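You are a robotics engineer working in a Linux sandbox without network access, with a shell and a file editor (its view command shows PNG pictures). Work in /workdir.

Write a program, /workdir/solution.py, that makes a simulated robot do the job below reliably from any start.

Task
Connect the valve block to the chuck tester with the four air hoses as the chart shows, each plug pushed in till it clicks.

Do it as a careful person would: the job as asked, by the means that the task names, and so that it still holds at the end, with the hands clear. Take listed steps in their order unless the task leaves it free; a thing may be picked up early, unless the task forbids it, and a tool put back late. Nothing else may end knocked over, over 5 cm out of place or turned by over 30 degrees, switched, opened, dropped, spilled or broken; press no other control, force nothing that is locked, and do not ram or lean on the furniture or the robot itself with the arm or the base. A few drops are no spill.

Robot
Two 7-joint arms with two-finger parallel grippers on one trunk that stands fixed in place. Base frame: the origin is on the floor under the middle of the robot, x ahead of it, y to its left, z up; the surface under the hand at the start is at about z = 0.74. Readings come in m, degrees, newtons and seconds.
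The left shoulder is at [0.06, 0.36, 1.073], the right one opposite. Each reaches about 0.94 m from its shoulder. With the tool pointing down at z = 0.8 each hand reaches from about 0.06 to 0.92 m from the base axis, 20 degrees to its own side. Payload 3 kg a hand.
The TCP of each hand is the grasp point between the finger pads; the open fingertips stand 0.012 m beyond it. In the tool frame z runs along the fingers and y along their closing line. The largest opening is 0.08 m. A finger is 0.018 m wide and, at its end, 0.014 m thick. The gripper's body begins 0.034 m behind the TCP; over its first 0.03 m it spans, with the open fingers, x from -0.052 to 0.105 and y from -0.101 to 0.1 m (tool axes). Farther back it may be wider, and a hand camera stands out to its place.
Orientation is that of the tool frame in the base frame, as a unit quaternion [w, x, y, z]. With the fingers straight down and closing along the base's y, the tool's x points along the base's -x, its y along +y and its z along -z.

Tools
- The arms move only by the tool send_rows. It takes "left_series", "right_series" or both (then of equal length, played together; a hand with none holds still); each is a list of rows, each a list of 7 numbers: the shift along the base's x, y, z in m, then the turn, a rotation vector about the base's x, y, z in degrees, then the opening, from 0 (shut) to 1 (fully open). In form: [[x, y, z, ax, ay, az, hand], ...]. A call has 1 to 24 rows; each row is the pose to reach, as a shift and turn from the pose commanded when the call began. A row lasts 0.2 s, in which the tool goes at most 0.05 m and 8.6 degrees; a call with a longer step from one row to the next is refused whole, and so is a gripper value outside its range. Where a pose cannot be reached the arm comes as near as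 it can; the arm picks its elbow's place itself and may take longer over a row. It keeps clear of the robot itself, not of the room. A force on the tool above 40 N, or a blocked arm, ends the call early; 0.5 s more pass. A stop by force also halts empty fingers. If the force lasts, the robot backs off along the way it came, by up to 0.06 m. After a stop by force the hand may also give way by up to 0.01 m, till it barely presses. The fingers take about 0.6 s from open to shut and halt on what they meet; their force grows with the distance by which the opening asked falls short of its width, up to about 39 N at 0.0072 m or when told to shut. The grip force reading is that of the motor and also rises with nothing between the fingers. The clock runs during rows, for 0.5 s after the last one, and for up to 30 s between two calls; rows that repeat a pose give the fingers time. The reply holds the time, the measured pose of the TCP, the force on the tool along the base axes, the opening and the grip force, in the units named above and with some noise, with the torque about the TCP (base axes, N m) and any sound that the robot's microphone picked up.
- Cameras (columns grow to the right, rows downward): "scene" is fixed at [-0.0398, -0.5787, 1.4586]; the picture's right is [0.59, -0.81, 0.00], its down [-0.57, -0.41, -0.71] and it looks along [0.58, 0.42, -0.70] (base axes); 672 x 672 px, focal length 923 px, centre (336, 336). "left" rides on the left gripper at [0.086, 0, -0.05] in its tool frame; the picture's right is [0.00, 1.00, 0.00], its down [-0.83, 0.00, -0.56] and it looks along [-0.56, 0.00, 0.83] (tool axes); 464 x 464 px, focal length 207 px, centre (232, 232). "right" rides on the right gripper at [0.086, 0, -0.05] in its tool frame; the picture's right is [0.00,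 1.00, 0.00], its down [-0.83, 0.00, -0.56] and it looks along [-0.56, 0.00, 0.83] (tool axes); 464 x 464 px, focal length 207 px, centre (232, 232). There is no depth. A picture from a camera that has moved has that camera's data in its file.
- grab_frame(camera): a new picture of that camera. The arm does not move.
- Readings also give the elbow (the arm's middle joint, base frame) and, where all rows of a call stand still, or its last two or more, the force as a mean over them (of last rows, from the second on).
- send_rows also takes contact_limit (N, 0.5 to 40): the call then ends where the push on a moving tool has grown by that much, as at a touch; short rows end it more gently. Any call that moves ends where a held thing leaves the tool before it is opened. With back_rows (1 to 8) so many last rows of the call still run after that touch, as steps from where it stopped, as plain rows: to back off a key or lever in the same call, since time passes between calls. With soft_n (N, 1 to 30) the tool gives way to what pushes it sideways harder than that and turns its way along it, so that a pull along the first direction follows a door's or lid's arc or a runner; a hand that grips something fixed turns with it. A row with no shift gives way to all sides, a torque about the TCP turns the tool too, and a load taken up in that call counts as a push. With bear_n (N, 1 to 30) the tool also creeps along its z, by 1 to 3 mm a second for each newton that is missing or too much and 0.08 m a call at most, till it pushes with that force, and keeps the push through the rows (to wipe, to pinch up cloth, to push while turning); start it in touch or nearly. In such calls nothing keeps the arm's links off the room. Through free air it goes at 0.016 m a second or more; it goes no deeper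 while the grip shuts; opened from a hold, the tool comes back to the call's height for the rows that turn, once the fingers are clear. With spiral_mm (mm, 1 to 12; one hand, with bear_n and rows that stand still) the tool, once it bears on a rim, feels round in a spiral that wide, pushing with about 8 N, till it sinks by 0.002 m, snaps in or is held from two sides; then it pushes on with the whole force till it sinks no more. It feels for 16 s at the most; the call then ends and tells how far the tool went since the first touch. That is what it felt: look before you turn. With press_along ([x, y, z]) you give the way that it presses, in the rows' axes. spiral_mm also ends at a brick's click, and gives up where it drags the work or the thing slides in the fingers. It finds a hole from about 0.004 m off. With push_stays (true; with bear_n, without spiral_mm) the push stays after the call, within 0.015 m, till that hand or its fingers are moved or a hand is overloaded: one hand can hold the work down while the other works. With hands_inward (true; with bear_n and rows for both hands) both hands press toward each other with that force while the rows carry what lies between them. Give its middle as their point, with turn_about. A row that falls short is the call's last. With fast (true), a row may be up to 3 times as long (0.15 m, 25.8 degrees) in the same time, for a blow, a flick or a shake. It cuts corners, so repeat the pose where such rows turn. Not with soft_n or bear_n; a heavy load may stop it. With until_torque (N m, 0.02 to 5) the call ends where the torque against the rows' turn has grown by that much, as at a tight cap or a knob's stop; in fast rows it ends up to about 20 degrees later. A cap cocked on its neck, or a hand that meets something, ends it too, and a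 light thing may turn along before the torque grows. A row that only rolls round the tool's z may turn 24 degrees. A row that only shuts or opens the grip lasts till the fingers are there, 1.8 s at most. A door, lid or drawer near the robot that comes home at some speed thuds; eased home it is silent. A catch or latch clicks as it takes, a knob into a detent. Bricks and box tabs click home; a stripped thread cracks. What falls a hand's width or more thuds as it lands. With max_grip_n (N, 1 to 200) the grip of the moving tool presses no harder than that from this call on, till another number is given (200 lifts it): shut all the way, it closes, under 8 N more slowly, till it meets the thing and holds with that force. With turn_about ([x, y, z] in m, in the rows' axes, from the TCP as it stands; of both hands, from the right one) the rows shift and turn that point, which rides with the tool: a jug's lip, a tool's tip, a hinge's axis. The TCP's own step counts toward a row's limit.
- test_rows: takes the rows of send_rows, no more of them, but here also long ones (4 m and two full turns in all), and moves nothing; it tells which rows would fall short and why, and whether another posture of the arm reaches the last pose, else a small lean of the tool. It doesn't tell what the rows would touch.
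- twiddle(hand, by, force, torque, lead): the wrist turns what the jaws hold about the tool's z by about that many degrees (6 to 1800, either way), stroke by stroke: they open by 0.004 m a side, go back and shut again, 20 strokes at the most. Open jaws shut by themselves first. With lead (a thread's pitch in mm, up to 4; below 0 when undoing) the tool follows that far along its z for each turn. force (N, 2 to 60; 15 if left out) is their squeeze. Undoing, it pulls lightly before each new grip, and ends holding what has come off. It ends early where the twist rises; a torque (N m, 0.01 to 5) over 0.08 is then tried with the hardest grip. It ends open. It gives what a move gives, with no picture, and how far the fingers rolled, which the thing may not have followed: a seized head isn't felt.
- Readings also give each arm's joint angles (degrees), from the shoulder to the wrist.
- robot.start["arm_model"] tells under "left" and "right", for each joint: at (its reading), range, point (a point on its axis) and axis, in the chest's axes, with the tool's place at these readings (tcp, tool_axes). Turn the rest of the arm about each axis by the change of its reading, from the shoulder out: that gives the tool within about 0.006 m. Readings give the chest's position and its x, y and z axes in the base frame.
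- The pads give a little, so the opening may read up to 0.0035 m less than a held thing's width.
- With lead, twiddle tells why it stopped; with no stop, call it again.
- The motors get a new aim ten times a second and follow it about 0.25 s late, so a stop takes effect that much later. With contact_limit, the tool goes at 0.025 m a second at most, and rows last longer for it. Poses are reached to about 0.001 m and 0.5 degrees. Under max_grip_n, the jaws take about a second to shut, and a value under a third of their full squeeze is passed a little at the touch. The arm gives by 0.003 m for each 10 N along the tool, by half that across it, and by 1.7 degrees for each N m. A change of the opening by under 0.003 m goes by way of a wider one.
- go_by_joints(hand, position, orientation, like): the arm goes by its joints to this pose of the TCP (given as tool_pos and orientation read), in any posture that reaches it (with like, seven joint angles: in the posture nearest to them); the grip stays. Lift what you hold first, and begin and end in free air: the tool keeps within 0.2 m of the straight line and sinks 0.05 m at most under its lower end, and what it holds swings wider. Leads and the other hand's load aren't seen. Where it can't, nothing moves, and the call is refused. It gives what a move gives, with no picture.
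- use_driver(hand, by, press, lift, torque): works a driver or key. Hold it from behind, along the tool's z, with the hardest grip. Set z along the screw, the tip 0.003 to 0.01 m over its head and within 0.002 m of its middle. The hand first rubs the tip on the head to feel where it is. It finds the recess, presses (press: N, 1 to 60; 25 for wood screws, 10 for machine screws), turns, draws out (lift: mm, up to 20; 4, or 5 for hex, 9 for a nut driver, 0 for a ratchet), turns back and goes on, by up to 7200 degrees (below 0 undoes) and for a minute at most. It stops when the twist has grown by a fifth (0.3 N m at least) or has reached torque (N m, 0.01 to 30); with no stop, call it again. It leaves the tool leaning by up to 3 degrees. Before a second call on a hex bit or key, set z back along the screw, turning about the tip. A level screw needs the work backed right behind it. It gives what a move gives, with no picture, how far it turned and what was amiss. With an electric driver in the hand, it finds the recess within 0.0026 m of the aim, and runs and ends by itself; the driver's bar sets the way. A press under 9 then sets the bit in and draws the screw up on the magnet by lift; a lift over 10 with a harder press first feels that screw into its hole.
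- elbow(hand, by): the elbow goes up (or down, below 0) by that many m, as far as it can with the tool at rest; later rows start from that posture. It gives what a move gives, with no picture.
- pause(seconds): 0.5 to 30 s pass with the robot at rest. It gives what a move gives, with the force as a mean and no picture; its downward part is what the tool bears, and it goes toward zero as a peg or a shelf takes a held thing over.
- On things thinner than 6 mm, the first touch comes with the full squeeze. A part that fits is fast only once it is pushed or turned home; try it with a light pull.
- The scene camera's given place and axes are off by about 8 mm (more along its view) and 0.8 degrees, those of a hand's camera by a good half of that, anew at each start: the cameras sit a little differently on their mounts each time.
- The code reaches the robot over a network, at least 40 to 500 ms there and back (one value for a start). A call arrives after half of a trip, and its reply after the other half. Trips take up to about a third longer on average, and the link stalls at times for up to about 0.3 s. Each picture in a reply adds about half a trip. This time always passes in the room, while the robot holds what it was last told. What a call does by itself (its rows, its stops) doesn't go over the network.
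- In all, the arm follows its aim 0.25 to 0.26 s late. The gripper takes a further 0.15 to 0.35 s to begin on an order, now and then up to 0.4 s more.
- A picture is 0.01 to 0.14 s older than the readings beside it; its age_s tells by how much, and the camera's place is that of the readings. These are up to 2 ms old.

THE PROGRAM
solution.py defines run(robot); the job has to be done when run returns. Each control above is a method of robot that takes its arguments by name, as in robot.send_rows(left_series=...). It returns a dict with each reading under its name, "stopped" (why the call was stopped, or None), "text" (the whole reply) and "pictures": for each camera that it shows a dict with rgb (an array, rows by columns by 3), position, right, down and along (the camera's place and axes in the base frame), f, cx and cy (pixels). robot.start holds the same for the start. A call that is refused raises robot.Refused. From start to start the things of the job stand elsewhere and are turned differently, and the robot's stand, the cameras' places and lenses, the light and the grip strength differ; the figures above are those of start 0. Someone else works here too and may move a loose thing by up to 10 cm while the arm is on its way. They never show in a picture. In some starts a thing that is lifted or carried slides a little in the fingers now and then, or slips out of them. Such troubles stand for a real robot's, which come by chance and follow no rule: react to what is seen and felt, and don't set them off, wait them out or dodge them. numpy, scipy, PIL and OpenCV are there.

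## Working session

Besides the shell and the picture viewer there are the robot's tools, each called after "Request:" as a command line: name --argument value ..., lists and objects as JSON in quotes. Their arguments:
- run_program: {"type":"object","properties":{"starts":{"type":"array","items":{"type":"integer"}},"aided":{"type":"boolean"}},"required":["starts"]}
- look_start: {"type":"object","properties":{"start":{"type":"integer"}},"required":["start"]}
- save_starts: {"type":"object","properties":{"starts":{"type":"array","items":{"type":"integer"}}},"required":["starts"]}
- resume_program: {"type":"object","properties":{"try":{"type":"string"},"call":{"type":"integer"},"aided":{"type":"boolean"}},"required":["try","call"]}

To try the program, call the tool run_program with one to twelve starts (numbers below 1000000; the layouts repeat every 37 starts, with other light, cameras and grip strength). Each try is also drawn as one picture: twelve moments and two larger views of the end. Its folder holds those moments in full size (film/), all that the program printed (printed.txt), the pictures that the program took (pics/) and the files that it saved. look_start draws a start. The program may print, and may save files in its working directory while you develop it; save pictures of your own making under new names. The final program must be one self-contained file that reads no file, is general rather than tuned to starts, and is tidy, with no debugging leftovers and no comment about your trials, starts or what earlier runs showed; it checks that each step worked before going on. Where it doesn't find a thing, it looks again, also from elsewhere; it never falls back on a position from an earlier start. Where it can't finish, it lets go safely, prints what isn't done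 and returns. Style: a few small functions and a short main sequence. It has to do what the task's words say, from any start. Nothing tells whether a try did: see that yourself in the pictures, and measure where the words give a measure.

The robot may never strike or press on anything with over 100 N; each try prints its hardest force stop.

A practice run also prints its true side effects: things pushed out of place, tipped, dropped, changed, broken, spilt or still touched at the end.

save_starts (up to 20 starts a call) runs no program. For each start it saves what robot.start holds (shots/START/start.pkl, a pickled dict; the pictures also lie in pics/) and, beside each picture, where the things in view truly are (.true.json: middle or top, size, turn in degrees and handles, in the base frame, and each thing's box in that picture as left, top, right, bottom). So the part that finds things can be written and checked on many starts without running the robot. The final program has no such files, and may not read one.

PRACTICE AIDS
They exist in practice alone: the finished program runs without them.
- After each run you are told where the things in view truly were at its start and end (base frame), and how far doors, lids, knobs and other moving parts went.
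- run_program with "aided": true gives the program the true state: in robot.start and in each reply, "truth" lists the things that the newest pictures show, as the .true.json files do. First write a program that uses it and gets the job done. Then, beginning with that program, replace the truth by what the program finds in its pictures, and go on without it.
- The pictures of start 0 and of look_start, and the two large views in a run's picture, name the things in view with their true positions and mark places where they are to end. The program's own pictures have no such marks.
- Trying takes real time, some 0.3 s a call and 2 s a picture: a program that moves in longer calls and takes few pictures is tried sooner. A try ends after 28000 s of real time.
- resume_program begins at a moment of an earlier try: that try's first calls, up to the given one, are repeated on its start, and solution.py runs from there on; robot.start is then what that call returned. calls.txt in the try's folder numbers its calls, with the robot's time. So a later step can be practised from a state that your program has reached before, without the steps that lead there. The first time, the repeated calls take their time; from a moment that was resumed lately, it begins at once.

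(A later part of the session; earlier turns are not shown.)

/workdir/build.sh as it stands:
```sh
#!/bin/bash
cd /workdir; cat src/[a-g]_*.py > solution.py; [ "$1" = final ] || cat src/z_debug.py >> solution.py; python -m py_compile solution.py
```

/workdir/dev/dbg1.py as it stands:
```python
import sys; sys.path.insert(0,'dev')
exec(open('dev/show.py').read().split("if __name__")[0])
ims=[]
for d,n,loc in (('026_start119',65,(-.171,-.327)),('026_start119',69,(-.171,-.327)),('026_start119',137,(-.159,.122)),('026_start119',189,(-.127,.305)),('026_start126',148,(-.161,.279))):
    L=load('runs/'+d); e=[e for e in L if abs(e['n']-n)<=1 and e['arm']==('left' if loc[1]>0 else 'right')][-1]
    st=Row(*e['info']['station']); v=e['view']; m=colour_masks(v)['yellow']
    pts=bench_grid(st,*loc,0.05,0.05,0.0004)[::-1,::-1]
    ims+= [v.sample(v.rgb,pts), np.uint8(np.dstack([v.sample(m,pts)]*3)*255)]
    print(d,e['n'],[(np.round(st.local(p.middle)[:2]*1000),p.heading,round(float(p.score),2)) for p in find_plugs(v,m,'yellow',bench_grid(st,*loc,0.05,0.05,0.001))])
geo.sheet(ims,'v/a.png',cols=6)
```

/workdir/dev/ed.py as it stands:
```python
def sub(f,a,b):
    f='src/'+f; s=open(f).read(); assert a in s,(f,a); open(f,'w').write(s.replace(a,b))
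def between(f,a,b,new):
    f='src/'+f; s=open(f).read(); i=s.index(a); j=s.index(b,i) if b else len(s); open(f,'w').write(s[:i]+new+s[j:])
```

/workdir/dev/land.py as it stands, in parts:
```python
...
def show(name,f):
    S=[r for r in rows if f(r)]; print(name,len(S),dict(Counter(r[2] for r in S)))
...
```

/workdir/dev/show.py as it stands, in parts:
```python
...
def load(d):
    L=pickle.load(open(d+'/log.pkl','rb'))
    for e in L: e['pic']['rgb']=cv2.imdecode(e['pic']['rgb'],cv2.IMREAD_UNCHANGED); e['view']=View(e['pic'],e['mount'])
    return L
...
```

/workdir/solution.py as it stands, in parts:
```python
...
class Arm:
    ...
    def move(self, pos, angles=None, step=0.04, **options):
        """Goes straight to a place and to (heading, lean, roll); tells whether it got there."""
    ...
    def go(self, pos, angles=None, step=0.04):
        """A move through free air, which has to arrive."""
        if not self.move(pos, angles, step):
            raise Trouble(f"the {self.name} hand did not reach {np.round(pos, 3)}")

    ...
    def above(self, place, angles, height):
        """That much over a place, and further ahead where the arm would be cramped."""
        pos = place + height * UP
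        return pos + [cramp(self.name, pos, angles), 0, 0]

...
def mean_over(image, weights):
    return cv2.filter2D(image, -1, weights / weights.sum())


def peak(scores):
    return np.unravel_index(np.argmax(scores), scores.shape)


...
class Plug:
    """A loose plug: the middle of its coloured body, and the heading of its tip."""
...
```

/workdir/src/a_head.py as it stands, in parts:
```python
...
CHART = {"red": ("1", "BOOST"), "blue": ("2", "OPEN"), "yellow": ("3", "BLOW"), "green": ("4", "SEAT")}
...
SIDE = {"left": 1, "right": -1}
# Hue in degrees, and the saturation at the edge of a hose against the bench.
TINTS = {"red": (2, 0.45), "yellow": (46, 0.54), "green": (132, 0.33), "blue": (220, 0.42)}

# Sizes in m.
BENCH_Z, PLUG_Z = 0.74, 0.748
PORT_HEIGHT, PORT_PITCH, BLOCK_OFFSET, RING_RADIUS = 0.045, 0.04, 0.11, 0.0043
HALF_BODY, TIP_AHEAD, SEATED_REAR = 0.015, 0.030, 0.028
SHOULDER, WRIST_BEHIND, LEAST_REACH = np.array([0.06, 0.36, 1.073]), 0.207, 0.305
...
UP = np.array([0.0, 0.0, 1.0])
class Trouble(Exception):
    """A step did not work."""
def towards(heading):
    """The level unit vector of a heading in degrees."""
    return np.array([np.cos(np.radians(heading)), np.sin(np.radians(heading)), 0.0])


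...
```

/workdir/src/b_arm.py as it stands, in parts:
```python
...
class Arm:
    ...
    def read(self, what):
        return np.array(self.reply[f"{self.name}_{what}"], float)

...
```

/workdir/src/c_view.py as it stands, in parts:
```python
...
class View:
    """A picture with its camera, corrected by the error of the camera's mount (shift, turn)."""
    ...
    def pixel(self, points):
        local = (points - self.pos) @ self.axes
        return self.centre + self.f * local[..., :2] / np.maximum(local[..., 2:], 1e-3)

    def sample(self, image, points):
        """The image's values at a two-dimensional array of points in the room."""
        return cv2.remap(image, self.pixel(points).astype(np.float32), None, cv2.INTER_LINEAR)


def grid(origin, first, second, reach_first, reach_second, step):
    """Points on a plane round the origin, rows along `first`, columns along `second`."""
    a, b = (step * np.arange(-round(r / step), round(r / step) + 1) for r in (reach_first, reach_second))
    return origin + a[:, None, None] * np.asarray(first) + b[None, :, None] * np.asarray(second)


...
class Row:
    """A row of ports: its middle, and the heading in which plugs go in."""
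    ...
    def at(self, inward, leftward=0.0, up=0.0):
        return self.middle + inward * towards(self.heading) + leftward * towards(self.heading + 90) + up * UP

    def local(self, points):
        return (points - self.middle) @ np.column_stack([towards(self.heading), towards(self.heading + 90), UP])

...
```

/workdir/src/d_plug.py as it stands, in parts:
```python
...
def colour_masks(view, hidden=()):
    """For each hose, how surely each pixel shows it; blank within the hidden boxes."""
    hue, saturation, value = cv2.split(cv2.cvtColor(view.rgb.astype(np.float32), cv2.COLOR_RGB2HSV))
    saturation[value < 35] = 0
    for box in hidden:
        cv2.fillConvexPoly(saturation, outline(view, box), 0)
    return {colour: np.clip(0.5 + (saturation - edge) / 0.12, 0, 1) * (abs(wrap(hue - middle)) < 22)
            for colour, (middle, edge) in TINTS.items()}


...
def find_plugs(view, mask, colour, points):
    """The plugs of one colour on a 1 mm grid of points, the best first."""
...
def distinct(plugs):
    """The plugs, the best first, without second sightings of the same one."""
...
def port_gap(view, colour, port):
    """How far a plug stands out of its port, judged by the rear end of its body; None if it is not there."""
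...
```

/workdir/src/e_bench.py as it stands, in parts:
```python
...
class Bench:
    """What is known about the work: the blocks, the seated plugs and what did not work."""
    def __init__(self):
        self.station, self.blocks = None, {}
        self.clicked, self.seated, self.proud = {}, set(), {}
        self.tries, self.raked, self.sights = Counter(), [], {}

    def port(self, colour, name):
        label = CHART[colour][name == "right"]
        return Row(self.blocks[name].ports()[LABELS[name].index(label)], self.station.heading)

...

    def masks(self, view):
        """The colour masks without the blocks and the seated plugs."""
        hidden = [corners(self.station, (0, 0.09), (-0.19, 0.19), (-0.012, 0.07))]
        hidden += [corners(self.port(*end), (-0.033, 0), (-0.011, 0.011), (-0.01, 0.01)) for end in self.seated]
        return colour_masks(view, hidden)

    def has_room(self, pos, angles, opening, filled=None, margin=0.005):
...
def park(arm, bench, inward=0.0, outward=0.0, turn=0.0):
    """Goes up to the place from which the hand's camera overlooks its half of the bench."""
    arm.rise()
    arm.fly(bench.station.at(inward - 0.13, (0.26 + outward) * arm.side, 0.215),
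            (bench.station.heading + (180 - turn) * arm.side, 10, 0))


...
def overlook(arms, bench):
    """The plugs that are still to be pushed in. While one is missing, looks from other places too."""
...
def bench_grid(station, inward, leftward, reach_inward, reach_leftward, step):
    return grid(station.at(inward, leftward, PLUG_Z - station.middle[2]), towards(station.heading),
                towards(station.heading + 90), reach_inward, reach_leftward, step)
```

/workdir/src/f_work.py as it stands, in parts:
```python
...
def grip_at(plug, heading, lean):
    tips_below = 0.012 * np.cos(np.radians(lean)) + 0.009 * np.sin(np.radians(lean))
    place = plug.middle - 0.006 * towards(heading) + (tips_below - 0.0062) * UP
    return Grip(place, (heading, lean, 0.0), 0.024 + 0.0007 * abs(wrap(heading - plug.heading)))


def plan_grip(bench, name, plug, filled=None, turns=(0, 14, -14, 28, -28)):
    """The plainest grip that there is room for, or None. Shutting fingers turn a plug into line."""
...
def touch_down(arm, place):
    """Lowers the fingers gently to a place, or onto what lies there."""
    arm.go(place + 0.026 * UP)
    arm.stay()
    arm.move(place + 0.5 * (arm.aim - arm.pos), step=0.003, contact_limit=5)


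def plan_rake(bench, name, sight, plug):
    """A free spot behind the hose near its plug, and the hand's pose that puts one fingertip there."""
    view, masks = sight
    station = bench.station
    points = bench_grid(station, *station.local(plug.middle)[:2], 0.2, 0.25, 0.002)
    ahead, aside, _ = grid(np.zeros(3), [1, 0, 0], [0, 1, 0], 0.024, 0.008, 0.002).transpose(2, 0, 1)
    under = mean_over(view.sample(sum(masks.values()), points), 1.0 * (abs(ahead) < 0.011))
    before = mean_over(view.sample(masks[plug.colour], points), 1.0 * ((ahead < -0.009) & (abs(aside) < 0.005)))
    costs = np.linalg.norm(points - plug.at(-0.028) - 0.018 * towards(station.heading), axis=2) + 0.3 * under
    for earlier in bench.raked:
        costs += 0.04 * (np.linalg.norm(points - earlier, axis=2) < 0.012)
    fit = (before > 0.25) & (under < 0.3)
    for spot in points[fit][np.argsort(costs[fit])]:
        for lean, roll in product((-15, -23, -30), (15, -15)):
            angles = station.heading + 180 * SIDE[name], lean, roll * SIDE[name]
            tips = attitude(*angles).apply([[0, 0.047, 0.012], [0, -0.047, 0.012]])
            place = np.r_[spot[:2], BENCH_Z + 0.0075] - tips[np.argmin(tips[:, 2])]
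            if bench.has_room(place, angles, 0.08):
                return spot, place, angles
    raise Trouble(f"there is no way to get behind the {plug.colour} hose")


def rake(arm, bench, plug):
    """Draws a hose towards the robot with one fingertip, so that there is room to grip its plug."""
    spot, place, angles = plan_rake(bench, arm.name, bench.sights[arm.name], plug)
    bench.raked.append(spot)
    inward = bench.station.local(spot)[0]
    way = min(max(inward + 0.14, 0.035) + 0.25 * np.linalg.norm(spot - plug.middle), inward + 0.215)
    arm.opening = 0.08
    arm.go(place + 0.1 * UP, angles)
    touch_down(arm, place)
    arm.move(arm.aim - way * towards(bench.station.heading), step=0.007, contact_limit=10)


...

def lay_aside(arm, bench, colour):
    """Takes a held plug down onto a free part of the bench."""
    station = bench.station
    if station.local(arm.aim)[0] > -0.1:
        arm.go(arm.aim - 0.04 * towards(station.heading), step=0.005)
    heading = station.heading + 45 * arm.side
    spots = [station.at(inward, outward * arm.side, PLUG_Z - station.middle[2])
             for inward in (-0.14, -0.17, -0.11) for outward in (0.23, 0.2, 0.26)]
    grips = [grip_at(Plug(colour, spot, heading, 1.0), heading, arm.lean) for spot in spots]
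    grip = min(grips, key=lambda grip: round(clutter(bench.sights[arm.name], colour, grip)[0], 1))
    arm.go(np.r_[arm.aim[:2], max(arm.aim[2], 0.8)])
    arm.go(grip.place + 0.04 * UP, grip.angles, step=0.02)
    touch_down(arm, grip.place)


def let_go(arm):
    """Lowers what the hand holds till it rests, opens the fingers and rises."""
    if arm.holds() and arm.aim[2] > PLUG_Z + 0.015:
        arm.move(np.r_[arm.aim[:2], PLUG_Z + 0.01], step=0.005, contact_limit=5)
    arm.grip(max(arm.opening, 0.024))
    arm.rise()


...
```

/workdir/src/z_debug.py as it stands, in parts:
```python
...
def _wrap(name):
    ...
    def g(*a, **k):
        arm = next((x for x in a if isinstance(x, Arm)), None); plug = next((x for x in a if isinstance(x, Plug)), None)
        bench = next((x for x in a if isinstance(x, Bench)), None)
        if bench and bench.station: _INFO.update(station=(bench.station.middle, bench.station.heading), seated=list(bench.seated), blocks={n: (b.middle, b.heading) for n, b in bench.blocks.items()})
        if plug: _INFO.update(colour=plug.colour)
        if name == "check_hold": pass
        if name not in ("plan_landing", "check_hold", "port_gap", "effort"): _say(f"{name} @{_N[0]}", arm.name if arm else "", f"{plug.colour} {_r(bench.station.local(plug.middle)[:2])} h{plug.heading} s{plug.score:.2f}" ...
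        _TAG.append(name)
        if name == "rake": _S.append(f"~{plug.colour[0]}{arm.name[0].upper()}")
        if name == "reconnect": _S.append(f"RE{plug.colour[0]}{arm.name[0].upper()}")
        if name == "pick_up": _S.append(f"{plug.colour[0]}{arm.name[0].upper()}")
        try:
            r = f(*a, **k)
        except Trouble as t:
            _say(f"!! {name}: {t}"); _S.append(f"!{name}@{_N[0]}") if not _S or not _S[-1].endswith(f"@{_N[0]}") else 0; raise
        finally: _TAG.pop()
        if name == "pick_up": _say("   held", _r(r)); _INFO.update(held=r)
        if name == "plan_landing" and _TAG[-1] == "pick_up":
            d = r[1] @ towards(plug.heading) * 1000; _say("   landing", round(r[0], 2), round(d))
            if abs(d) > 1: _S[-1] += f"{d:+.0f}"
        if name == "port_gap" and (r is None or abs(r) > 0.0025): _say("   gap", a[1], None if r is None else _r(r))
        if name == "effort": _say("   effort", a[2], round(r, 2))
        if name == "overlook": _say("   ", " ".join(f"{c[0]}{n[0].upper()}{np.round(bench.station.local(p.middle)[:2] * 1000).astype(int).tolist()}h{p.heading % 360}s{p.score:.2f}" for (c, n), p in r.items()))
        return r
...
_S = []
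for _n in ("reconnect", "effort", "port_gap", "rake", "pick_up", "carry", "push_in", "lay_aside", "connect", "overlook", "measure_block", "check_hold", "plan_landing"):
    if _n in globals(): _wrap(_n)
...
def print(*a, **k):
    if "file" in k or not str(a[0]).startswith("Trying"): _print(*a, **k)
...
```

View /workdir/v/a.png

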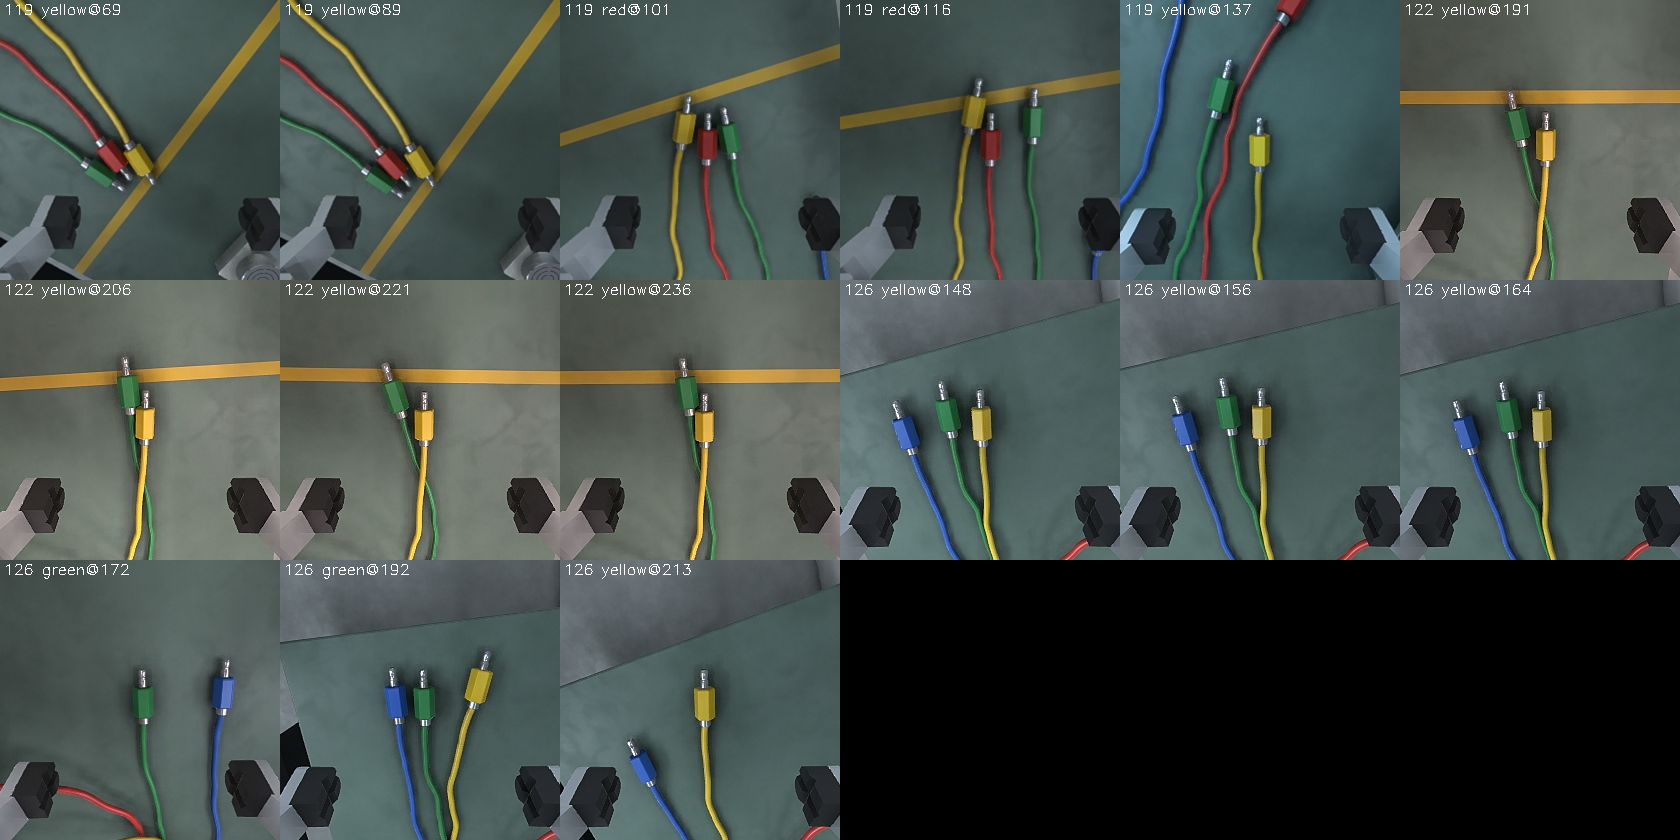

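```bash
cd /workdir && sed -i "s/abs(e\['n'\]-n)<=1/abs(e['n']-n)<=2/; s/'026_start119',189/'026_start119',190/" dev/dbg1.py && python dev/dbg1.py
```

```text
026_start119 65 [(array([-171., -327.]), np.int64(48), 0.76)]
026_start119 69 [(array([-170., -328.]), np.int64(246), 0.78)]
026_start119 137 [(array([-158.,  122.]), np.int64(109), 0.91)]Traceback (most recent call last):
  File "/workdir/dev/dbg1.py", line 5, in <module>
    L=load('runs/'+d); e=[e for e in L if abs(e['n']-n)<=2 and e['arm']==('left' if loc[1]>0 else 'right')][-1]
                         ~~~~~~~~~~~~~~~~~~~~~~~~~~~~~~~~~~~~~~~~~~~~~~~~~~~~~~~~~~~~~~~~~~~~~~~~~~~~~~~~~~^^^^
IndexError: list index out of range
```

View /workdir/v/a.png

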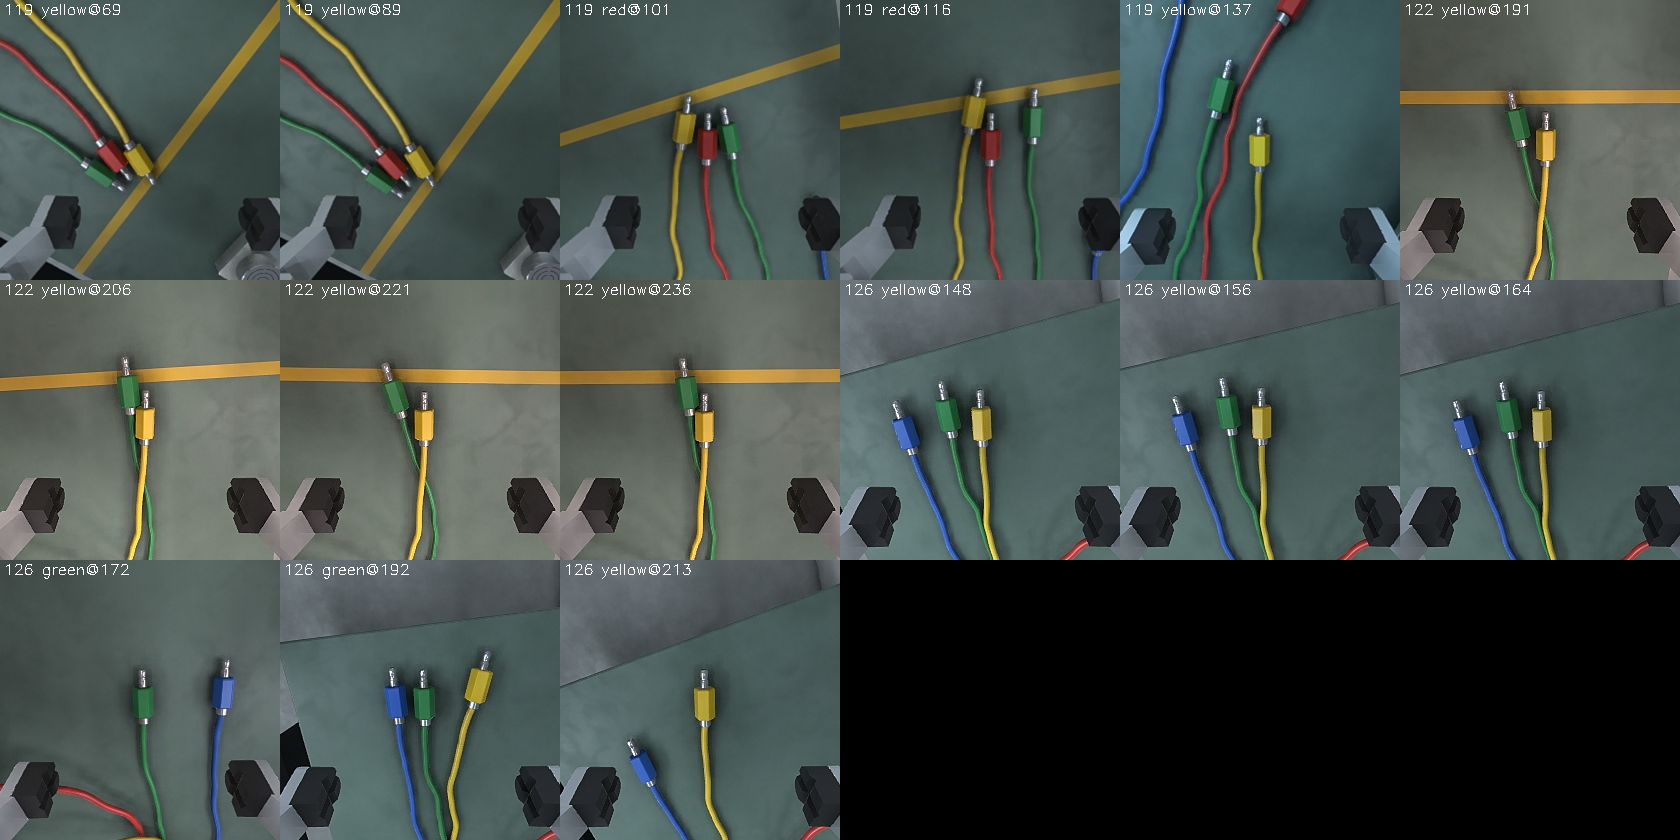

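```bash
cd /workdir && rm v/a.png; python - <<'EOF'
s=open('dev/dbg1.py').read()
s=s.replace("e=[e for e in L if abs(e['n']-n)<=2 and e['arm']==('left' if loc[1]>0 else 'right')][-1]","e=min((e for e in L if e['arm']==('left' if loc[1]>0 else 'right')),key=lambda e:abs(e['n']-n))").replace("119',190","119',178")
open('dev/dbg1.py','w').write(s)
EOF
python dev/dbg1.py; grep -A1 "^overlook" runs/026_start119/log.txt | grep -v "^--" | paste - - | cut -c1-160 | sed -n 8,11p
```

```text
026_start119 65 [(array([-171., -327.]), np.int64(48), 0.76)]
026_start119 69 [(array([-170., -328.]), np.int64(246), 0.78)]
026_start119 137 [(array([-158.,  122.]), np.int64(109), 0.91)]
026_start119 183 [(array([-126.,  304.]), np.int64(70), 0.75)]
026_start126 148 []
overlook @162  	   gap yellow None
overlook @182  	   gap yellow None
overlook @208  	    rL[-226, 199]h92s0.80 bL[-254, 296]h86s0.86 bR[-275, -186]h265s0.95 gL[-248, 151]h84s0.84 gR[-219, -329]h262s0.94
overlook @228  	    bL[-254, 296]h86s0.86 bR[-275, -186]h265s0.94 gL[-248, 151]h85s0.83 gR[-219, -329]h262s0.94
```

View /workdir/v/a.png

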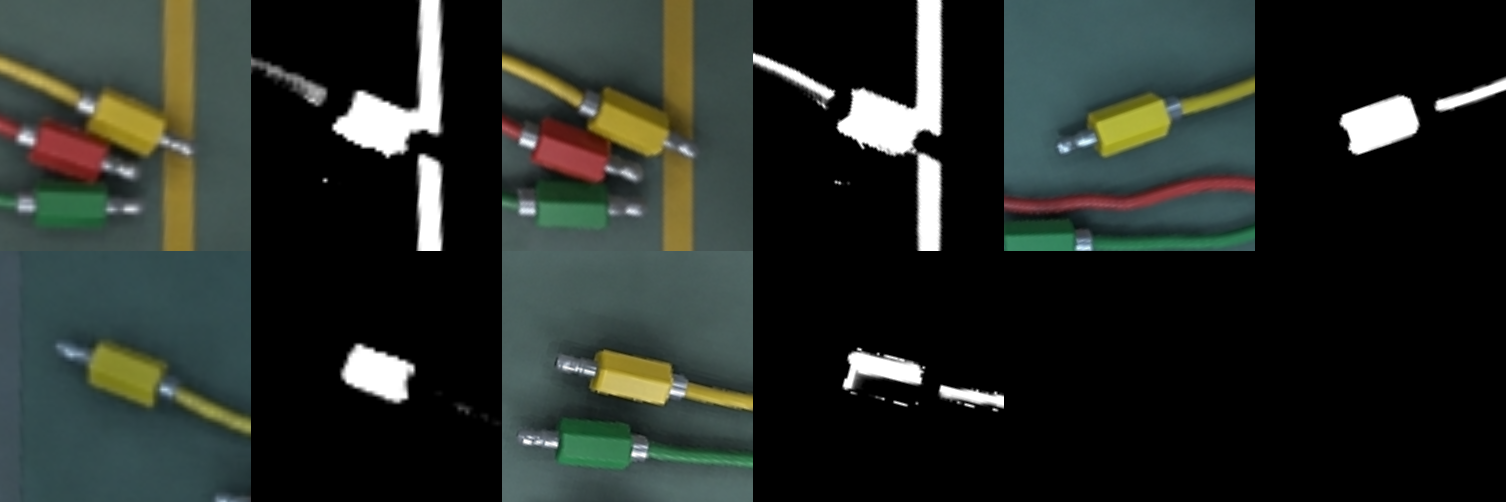

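```bash
cd /workdir && cat > dev/mk_set.py <<'EOF'
import sys,glob,pickle,random
random.seed(1); S=[]
for d in sorted(glob.glob('runs/01[89]_*')+glob.glob('runs/02[3456]_*')):
    try: L=pickle.load(open(d+'/log.pkl','rb'))
    except Exception: continue
    O=[e for e in L if e['tag']=='overlook' and 'blocks' in e['info']]
    pairs=[(a,b) for a,b in zip(O[::2],O[1::2]) if a['arm']=='left' and b['n']==a['n']+1]
    if len(pairs)<4: continue
    keep=[pairs[0],pairs[min(5,len(pairs)-2)],pairs[-1]]
    if 'start119' in d or 'start126' in d: keep=pairs[:10]
    for a,b in keep: S.append((d[5:],a,b))
pickle.dump(S,open('dev/set.pkl','wb')); print(len(S))
EOF
python dev/mk_set.py
cat > dev/ev.py <<'EOF'
import sys,glob; sys.path.insert(0,'dev')
exec(open('dev/show.py').read().split("if __name__")[0])
from multiprocessing import Pool
S=pickle.load(open('dev/set.pkl','rb'))
def one(i):
    d,a,b=S[i]; views={}
    for e in (a,b):
        p=dict(e['pic']); p['rgb']=cv2.imdecode(p['rgb'],cv2.IMREAD_UNCHANGED); views[e['arm']]=View(p,e['mount'])
    B=Bench(); B.station=Row(*a['info']['station']); B.blocks={n:Row(*v) for n,v in a['info']['blocks'].items()}
    gaps={(c,n):port_gap(views[n],c,B.port(c,n)) for c in CHART for n in SIDE}
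    B.seated={e for e,g in gaps.items() if g is not None}
    masks={n:B.masks(v) for n,v in views.items()}; found={}
    for c in CHART:
        found[c]=[(np.round(B.station.local(p.middle)[:2]*1000,1),int(p.heading)%360,round(float(p.score),2)) for p in distinct([p for n,s in SIDE.items() for p in find_plugs(views[n],masks[n][c],c,bench_grid(B.station,-0.14,0.19*s,0.2,0.27,0.001))])]
    area={c:float(views['left'].sample(masks['left'][c],bench_grid(B.station,-0.16,0.0,0.15,0.32,0.002)).sum()*4) for c in CHART}
    return d,a['n'],gaps,found,area
if __name__=='__main__':
    with Pool(2) as p: R=p.map(one,range(len(S)),chunksize=4)
    pickle.dump(R,open(sys.argv[1],'wb'))
EOF
time python dev/ev.py dev/ev_old.pkl
```

```text
203
real	6m26.903s
user	11m48.199s
sys	0m26.490s
```

```bash
cd /workdir && python - <<'EOF'
exec(open('dev/ed.py').read())
sub('a_head.py','''# Hue in degrees, and the saturation at the edge of a hose against the bench.
TINTS = {"red": (2, 0.45), "yellow": (46, 0.54), "green": (132, 0.33), "blue": (220, 0.42)}''',
'''# The bench mat's colour; each hose's hue in degrees, and the saturation at its edge against that mat.
MAT = np.float32([81, 94, 86])
TINTS = {"red": (2, 0.42), "yellow": (47, 0.48), "green": (135, 0.33), "blue": (220, 0.42)}''')
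sub('d_plug.py','''    hue, saturation, value = cv2.split(cv2.cvtColor(view.rgb.astype(np.float32), cv2.COLOR_RGB2HSV))
    saturation[value < 35] = 0
''','''    balanced = view.rgb * MAT / np.median(view.rgb[100:-100, 100:-100], axis=(0, 1))
    hue, saturation, value = cv2.split(cv2.cvtColor(balanced.astype(np.float32), cv2.COLOR_RGB2HSV))
    saturation *= np.maximum(value / 150, 1) * (value > 35)
''')
sub('d_plug.py','"""For each hose, how surely each pixel shows it; blank within the hidden boxes."""','"""For each hose, how surely each pixel shows it, glare allowed for; blank within the hidden boxes."""')
EOF
cat > dev/ev2.py <<'EOF'
import pickle,sys,numpy as np
q=[0,1,5,50,95,99,100]
for f in sys.argv[1:]:
    R=pickle.load(open(f,'rb')); print(f)
    for c in ('red','yellow','green','blue'):
        sc=[];ex=[];mi=[];g=[];rev=[]
        for d,n,gaps,found,area in R:
            need=sum(gaps[c,s] is None for s in ('left','right')); F=found[c]
            sc+=[p[2] for p in F[:need]]; g+=[gaps[c,s]*1000 for s in ('left','right') if gaps[c,s] is not None]
            if len(F)>need: ex.append((d,n,F[need][2]))
            if len(F)<need: mi.append((d,n))
            rev+=[(d,n,p[0].tolist(),p[1]) for p in F[:need] if np.sin(np.radians(p[1]))*p[0][1]<0 and abs(p[0][1])>200]
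        print(' ',c,'score',np.percentile(sc,q).round(2),'gap',np.percentile(g,q).round(1),'area',np.percentile([r[4][c] for r in R],[0,5,50,95,100]).round())
        print('     extra',ex[:6],len(ex),'miss',mi[:6],len(mi),'rev',rev)
EOF
python dev/dbg1.py; python dev/ev.py dev/ev_new.pkl;  python dev/ev2.py dev/ev_old.pkl dev/ev_new.pkl
```

```text
026_start119 65 [(array([-171., -327.]), np.int64(47), 0.8)]
026_start119 69 [(array([-170., -328.]), np.int64(245), 0.8)]
026_start119 137 [(array([-159.,  121.]), np.int64(108), 0.95)]
026_start119 183 [(array([-126.,  305.]), np.int64(68), 0.95)]
026_start126 148 [(array([-162.,  277.]), np.int64(78), 0.96)]
dev/ev_old.pkl
  red score [0.76 0.78 0.82 0.93 0.95 0.96 0.98] gap [-1.5 -1.5 -1.  -0.   1.1  1.9  5.7] area [1349. 1628. 2208. 3129. 3603.]
     extra [('018_start2', 433, 0.65)] 1 miss [('018_start10', 249), ('023_start7', 118), ('026_start119', 183)] 3 rev []
  yellow score [0.66 0.69 0.75 0.88 0.94 0.95 0.95] gap [-2.  -1.3 -1.   0.2  1.7  2.6  2.7] area [ 891. 1558. 2878. 4116. 4835.]
     extra [('018_start11', 43, 0.64), ('018_start11', 100, 0.65), ('018_start11', 243, 0.65), ('018_start13', 43, 0.65), ('018_start13', 123, 0.63), ('018_start13', 499, 0.64)] 74 miss [('018_start10', 249), ('025_start2', 690), ('026_start126', 97)] 3 rev [('018_start6', 111, [-163.3, -316.1], 105), ('018_start8', 43, [27.2, -329.5], 145), ('024_start63', 43, [-70.7, -314.0], 101), ('025_start5', 43, [14.6, -313.6], 88), ('026_start119', 43, [26.4, -329.6], 142), ('026_start119', 52, [25.8, -322.5], 122), ('026_start119', 64, [-171.0, -326.6], 48), ('026_start119', 84, [-171.7, -326.7], 46), ('026_start119', 97, [-171.9, -326.3], 46)]
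  green score [0.74 0.83 0.86 0.93 0.96 0.96 0.97] gap [-1.8 -1.5 -1.3 -0.3  1.1  2.   2.3] area [   0. 1431. 2371. 3193. 4298.]
     extra [('018_start2', 433, 0.67), ('019_start17', 444, 0.63), ('024_start44', 254, 0.65)] 3 miss [('018_start10', 249), ('023_start26', 639), ('023_start7', 433), ('025_start1', 535), ('025_start5', 651)] 5 rev []
  blue score [0.71 0.84 0.89 0.95 0.96 0.96 0.97] gap [-1.7 -1.5 -1.2 -0.   1.3  2.2  2.5] area [1095. 1638. 2139. 2992. 3454.]
     extra [('018_start2', 433, 0.69), ('019_start10', 274, 0.62)] 2 miss [] 0 rev []
dev/ev_new.pkl
  red score [0.76 0.78 0.84 0.94 0.96 0.97 0.98] gap [-1.5 -1.3 -1.   0.   1.3  2.   5.5] area [1419. 1839. 2379. 3258. 3621.]
     extra [('018_start2', 433, 0.67)] 1 miss [('018_start10', 249), ('023_start7', 118)] 2 rev []
  yellow score [0.65 0.66 0.79 0.93 0.96 0.96 0.97] gap [-1.3 -1.1 -0.5  0.5  2.   2.6  2.7] area [1033. 2188. 3420. 4515. 4883.]
     extra [('018_start10', 43, 0.68), ('018_start10', 85, 0.68), ('018_start11', 43, 0.65), ('018_start11', 100, 0.67), ('018_start11', 243, 0.68), ('018_start12', 43, 0.66)] 201 miss [] 0 rev [('018_start10', 249, [-310.0, -349.2], 179), ('018_start6', 111, [-162.3, -316.2], 79), ('018_start8', 43, [-309.0, -347.2], 179), ('025_start5', 43, [14.8, -313.5], 87), ('026_start119', 43, [-310.0, -347.6], 180), ('026_start119', 52, [26.1, -322.0], 68), ('026_start119', 64, [-170.6, -327.2], 47), ('026_start119', 84, [-171.6, -327.6], 45), ('026_start119', 97, [-171.4, -327.0], 45)]
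  green score [0.72 0.84 0.89 0.94 0.96 0.96 0.98] gap [-1.5 -1.5 -1.3 -0.2  1.   2.2  2.3] area [   0. 1933. 2478. 3291. 4111.]
     extra [('018_start2', 433, 0.66), ('019_start17', 444, 0.66)] 2 miss [('018_start10', 249), ('023_start26', 639), ('023_start7', 433), ('025_start1', 535), ('025_start5', 651)] 5 rev []
  blue score [0.68 0.91 0.93 0.95 0.96 0.97 0.97] gap [-1.7 -1.5 -1.  -0.   1.5  1.9  2.5] area [1054. 1698. 2179. 2670. 2972.]
     extra [('018_start2', 433, 0.68)] 1 miss [] 0 rev []
```

View /workdir/v/a.png

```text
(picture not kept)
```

```bash
cd /workdir && cat > dev/stripe.py <<'EOF'
import sys; sys.path.insert(0,'dev')
exec(open('dev/show.py').read().split("if __name__")[0])
S=pickle.load(open('dev/set.pkl','rb')); out=[]
for d,a,e in S:
    p=dict(e['pic']); p['rgb']=cv2.imdecode(p['rgb'],cv2.IMREAD_UNCHANGED); v=View(p,e['mount']); st=Row(*a['info']['station'])
    pts=grid(st.at(-0.1,-0.35,-PORT_HEIGHT),towards(st.heading),towards(st.heading+90),0.3,0.03,0.0005)
    m=v.sample(colour_masks(v)['yellow'],pts); y=st.local(pts[0])[:,1]; x=st.local(pts[:,0])[:,0]; row=[]
    for lo,hi in ((-0.31,-0.25),(-0.15,-0.05),(0.0,0.06)):
        prof=np.median(m[(x>lo)&(x<hi)],axis=0); row+=[(prof@y)/prof.sum()*1000,prof.sum()*0.5]
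    on=x[m.sum(1)*0.5>6]; out.append(row+[on.min()*1000,on.max()*1000])
print(np.nanpercentile(out,[0,2,50,98,100],axis=0).round(1))
EOF
python dev/stripe.py; git diff --stat 2>/dev/null; grep -n "MAT" src/*.py
```

```text
src/a_head.py:17:MAT = np.float32([81, 94, 86])
src/d_plug.py:25:    balanced = view.rgb * MAT / np.median(view.rgb[100:-100, 100:-100], axis=(0, 1))/workdir/dev/stripe.py:9: RuntimeWarning: invalid value encountered in scalar divide
  prof=np.median(m[(x>lo)&(x<hi)],axis=0); row+=[(prof@y)/prof.sum()*1000,prof.sum()*0.5]
Traceback (most recent call last):
  File "/workdir/dev/stripe.py", line 10, in <module>
    on=x[m.sum(1)*0.5>6]; out.append(row+[on.min()*1000,on.max()*1000])
                                          ~~~~~~^^
ValueError: zero-size array to reduction operation minimum which has no identity
```

```bash
cd /workdir && sed -i 's/on=x\[m.sum(1)\*0.5>6\]; out.append(row+\[on.min()\*1000,on.max()\*1000\])/on=x[m.sum(1)*0.5>6]\n    if not len(on): print("none",d,a["n"]); continue\n    out.append(row+[on.min()*1000,on.max()*1000])/' dev/stripe.py && python dev/stripe.py 2>/dev/null
```

```text
none 019_start17 444
[[-352.1   10.9 -351.5   10.3 -351.5   11.7 -329.5   49.5]
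 [-351.8   11.  -351.2   11.  -351.3   12.  -329.5   63.5]
 [-350.    11.4 -350.2   11.7 -350.1   12.7 -328.   126.2]
 [-348.3   11.9 -349.3   12.2 -349.1   13.5 -326.5  200. ]
 [-348.1   12.3 -349.    12.5 -348.9   13.7 -326.   200. ]]
```

```bash
cd /workdir && python - <<'EOF'
exec(open('dev/ed.py').read())
sub('a_head.py','''HALF_BODY, TIP_AHEAD, SEATED_REAR = 0.015, 0.030, 0.028''','''HALF_BODY, TIP_AHEAD, SEATED_REAR, LINE_OFFSET = 0.015, 0.030, 0.028, -0.35''')
sub('e_bench.py','''        """The colour masks without the blocks and the seated plugs."""''','''        """The colour masks without the blocks, the seated plugs and the bare parts of the bench's yellow line."""''')
sub('e_bench.py','''        return colour_masks(view, hidden)
''','''        masks = colour_masks(view, hidden)
        line = bench_grid(self.station, -0.1, LINE_OFFSET, 0.24, 0.011, 0.001) - (PLUG_Z - BENCH_Z) * UP
        bare = line[view.sample(masks["yellow"], line)[:, [0, -1]].max(axis=1) < 0.5]
        cv2.polylines(masks["yellow"], np.int32(view.pixel(bare[:, [2, -3]]).round()), False, 0, 2)
        return masks
''')
s=open('dev/dbg1.py').read()
s=s.replace("m=colour_masks(v)['yellow']","B=Bench(); B.station=st; m=B.masks(v)['yellow']")
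import re
s=re.sub(r"for d,n,loc in .*:\n","for d,n,loc in (('026_start119',65,(-.171,-.327)),('026_start119',69,(-.171,-.327)),('026_start119',116,(-.171,-.335)),('026_start119',43,(.026,-.33)),('026_start119',53,(.026,-.322)),('018_start6',112,(-.163,-.316)),('018_start8',44,(.027,-.33)),('025_start5',44,(.015,-.314)),('024_start63',44,(-.07,-.314))):\n",s)
open('dev/dbg1.py','w').write(s)
EOF
rm -f v/a.png; python dev/dbg1.py
```

```text
026_start119 65 [(array([-170., -328.]), np.int64(243), 0.89)]
026_start119 69 [(array([-170., -328.]), np.int64(244), 0.86)]
026_start119 116 [(array([-167., -341.]), np.int64(253), 0.9)]
026_start119 44 [(array([  26., -332.]), np.int64(280), 0.74)]
026_start119 53 [(array([  28., -322.]), np.int64(284), 0.78)]
018_start6 112 [(array([-163., -315.]), np.int64(273), 0.95)]
018_start8 44 [(array([  28., -331.]), np.int64(281), 0.73)]
025_start5 44 [(array([  13., -312.]), np.int64(284), 0.78)]
024_start63 44 [(array([ -70., -313.]), np.int64(270), 0.93)]
```

View /workdir/v/a.png

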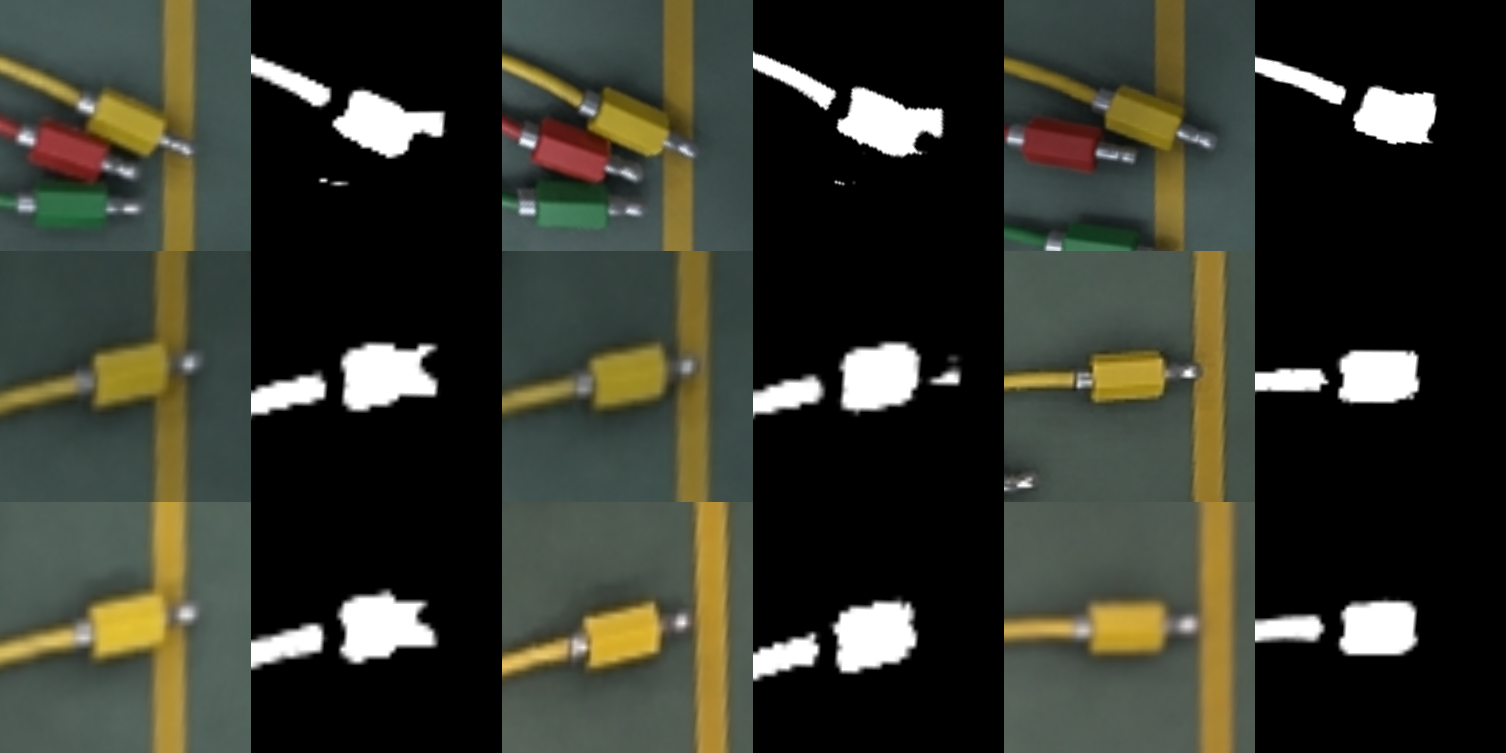

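```bash
cd /workdir && cp -r src src_bak_026 2>/dev/null; (python dev/ev.py dev/ev_new.pkl > /dev/null 2>&1 &) ; sleep 20; python - <<'EOF'
exec(open('dev/ed.py').read())
between('f_work.py','def lay_aside(','def let_go(','''def lay_aside(arm, bench, colour, ahead=0.0):
    """Lays a plug on a free part of the bench; the fingers hold it, or its hose that far behind it."""
    station, (view, masks) = bench.station, bench.sights[arm.name]
    spots = bench_grid(station, -0.15, 0.22 * arm.side, 0.12, 0.12, 0.002)
    others = sum(view.sample(mask, spots) for name, mask in masks.items() if name != colour)
    room = cv2.distanceTransform(np.uint8(others < 0.5), cv2.DIST_L2, 5)
    spot = spots[peak(np.minimum(room, 25) - 200 * np.linalg.norm(spots - spots[60, 60], axis=2))]
    heading = station.heading + 60 * arm.side
    grip = grip_at(Plug(colour, spot, heading, 1.0), heading, arm.lean)
    height, forward = max(0.045, min(ahead, 0.18)), ahead * towards(heading)
    arm.move(arm.above(np.r_[arm.aim[:2], grip.place[2]], (arm.heading, arm.lean), height), step=0.005, contact_limit=6)
    arm.move(grip.place + height * UP - 0.5 * forward, grip.angles, step=0.005, contact_limit=6)
    touch_down(arm, np.r_[arm.aim[:2], grip.place[2] + 0.004] - 0.3 * forward)


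def plan_stretch(bench, name, plug):
    """A grip round a free stretch of a hose, as near to its plug as can be."""
    view, masks = bench.sights[name]
    ahead, aside, _ = abs(grid(np.zeros(3), [1, 0, 0], [0, 1, 0], 0.016, 0.028, 0.002)).transpose(2, 0, 1)
    choices = []
    for heading in range(0, 360, 15):
        points = grid(np.r_[plug.middle[:2], HOSE_Z], -towards(heading), towards(heading + 90), 0.28, 0.28, 0.002)
        along = mean_over(view.sample(masks[plug.colour], points), 1.0 * (aside < 0.003))
        beside = mean_over(view.sample(sum(masks.values()), points), 1.0 * (aside > 0.007))
        inward, leftward, _ = bench.station.local(points).transpose(2, 0, 1)
        fit = (along > 0.7) & (beside < 0.2) & (inward > -0.3) & (abs(leftward * SIDE[name] - 0.13) < 0.2)
        fit[:155] = False
        costs = np.linalg.norm(points - plug.middle, axis=2) + 0.7 * beside - 0.05 * along + bench.shunned(points)
        choices += [Plug(plug.colour, point, heading, cost) for point, cost in zip(points[fit], costs[fit])]
    for stretch in sorted(choices, key=lambda stretch: stretch.score):
        stretch.middle[2] = PLUG_Z
        grip = plan_grip(bench, name, stretch, turns=(0,))
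        if grip:
            return grip
    raise Trouble(f"no part of the {plug.colour} hose lies free")


def draw_out(arm, bench, plug):
    """Lifts a plug that is hidden or hemmed in out by its hose, and lays it aside."""
    grip = plan_stretch(bench, arm.name, plug)
    bench.touched.append(grip.place)
    arm.opening = 0.028
    arm.go(arm.above(grip.place, grip.angles, 0.1), grip.angles)
    touch_down(arm, grip.place)
    arm.grip(0.0)
    if not 0.003 < arm.read("width") < 0.011:
        raise Trouble("the fingers did not get the hose")
    lay_aside(arm, bench, plug.colour, np.linalg.norm(plug.middle - grip.place))
    let_go(arm)


''')
sub('a_head.py','BENCH_Z, PLUG_Z = 0.74, 0.748','BENCH_Z, HOSE_Z, PLUG_Z = 0.74, 0.744, 0.748')
sub('e_bench.py','self.tries, self.raked, self.sights = Counter(), [], {}','self.tries, self.touched, self.sights = Counter(), [], {}')
sub('e_bench.py','''    def masks(self, view):''','''    def shunned(self, points):
        """A cost for the places where a hose has been raked or gripped before."""
        return sum(0.04 * (np.linalg.norm((points - place)[..., :2], axis=2) < 0.012) for place in self.touched)

    def masks(self, view):''')
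sub('f_work.py','''    for earlier in bench.raked:
        costs += 0.04 * (np.linalg.norm(points - earlier, axis=2) < 0.012)
''','''    costs += bench.shunned(points)
''')
sub('f_work.py','bench.raked.append(spot)','bench.touched.append(spot)')
sub('z_debug.py','''        if name == "reconnect":''','''        if name == "draw_out": _S.append(f"^{plug.colour[0]}{arm.name[0].upper()}")
        if name == "reconnect":''')
sub('z_debug.py','("reconnect", "effort",','("draw_out", "reconnect", "effort",')
EOF
grep -n "def between" -A6 dev/ed.py
cat > src/t_draw.py <<'EOF'


# ---- test of draw_out
def plug_all(arms, bench):
    for k, (end, least) in enumerate(((("green", "right"), 0), (("blue", "left"), 0.08), (("red", "left"), 0.13), (("blue", "right"), 0.18), (("green", "left"), 0))):
        plugs = overlook(arms, bench); arm = arms[end[1]]
        if end not in plugs: continue
        plug = plugs[end]
        bench.shunned = lambda points: 1.0 * (np.linalg.norm(points - plug.middle, axis=2) < least)
        try:
            draw_out(arm, bench, plug)
        except Trouble as t:
            let_go(arm)
        park(arm, bench)
    overlook(arms, bench)
EOF
cat src/[a-g]_*.py src/z_debug.py src/t_draw.py > solution.py; python -m py_compile solution.py; grep -c "def let_go" solution.py
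```

```text
3:def between(f,a,b,new):
4-    f='src/'+f; s=open(f).read(); i=s.index(a); j=s.index(b,i) if b else len(s); open(f,'w').write(s[:i]+new+s[j:])
1
```

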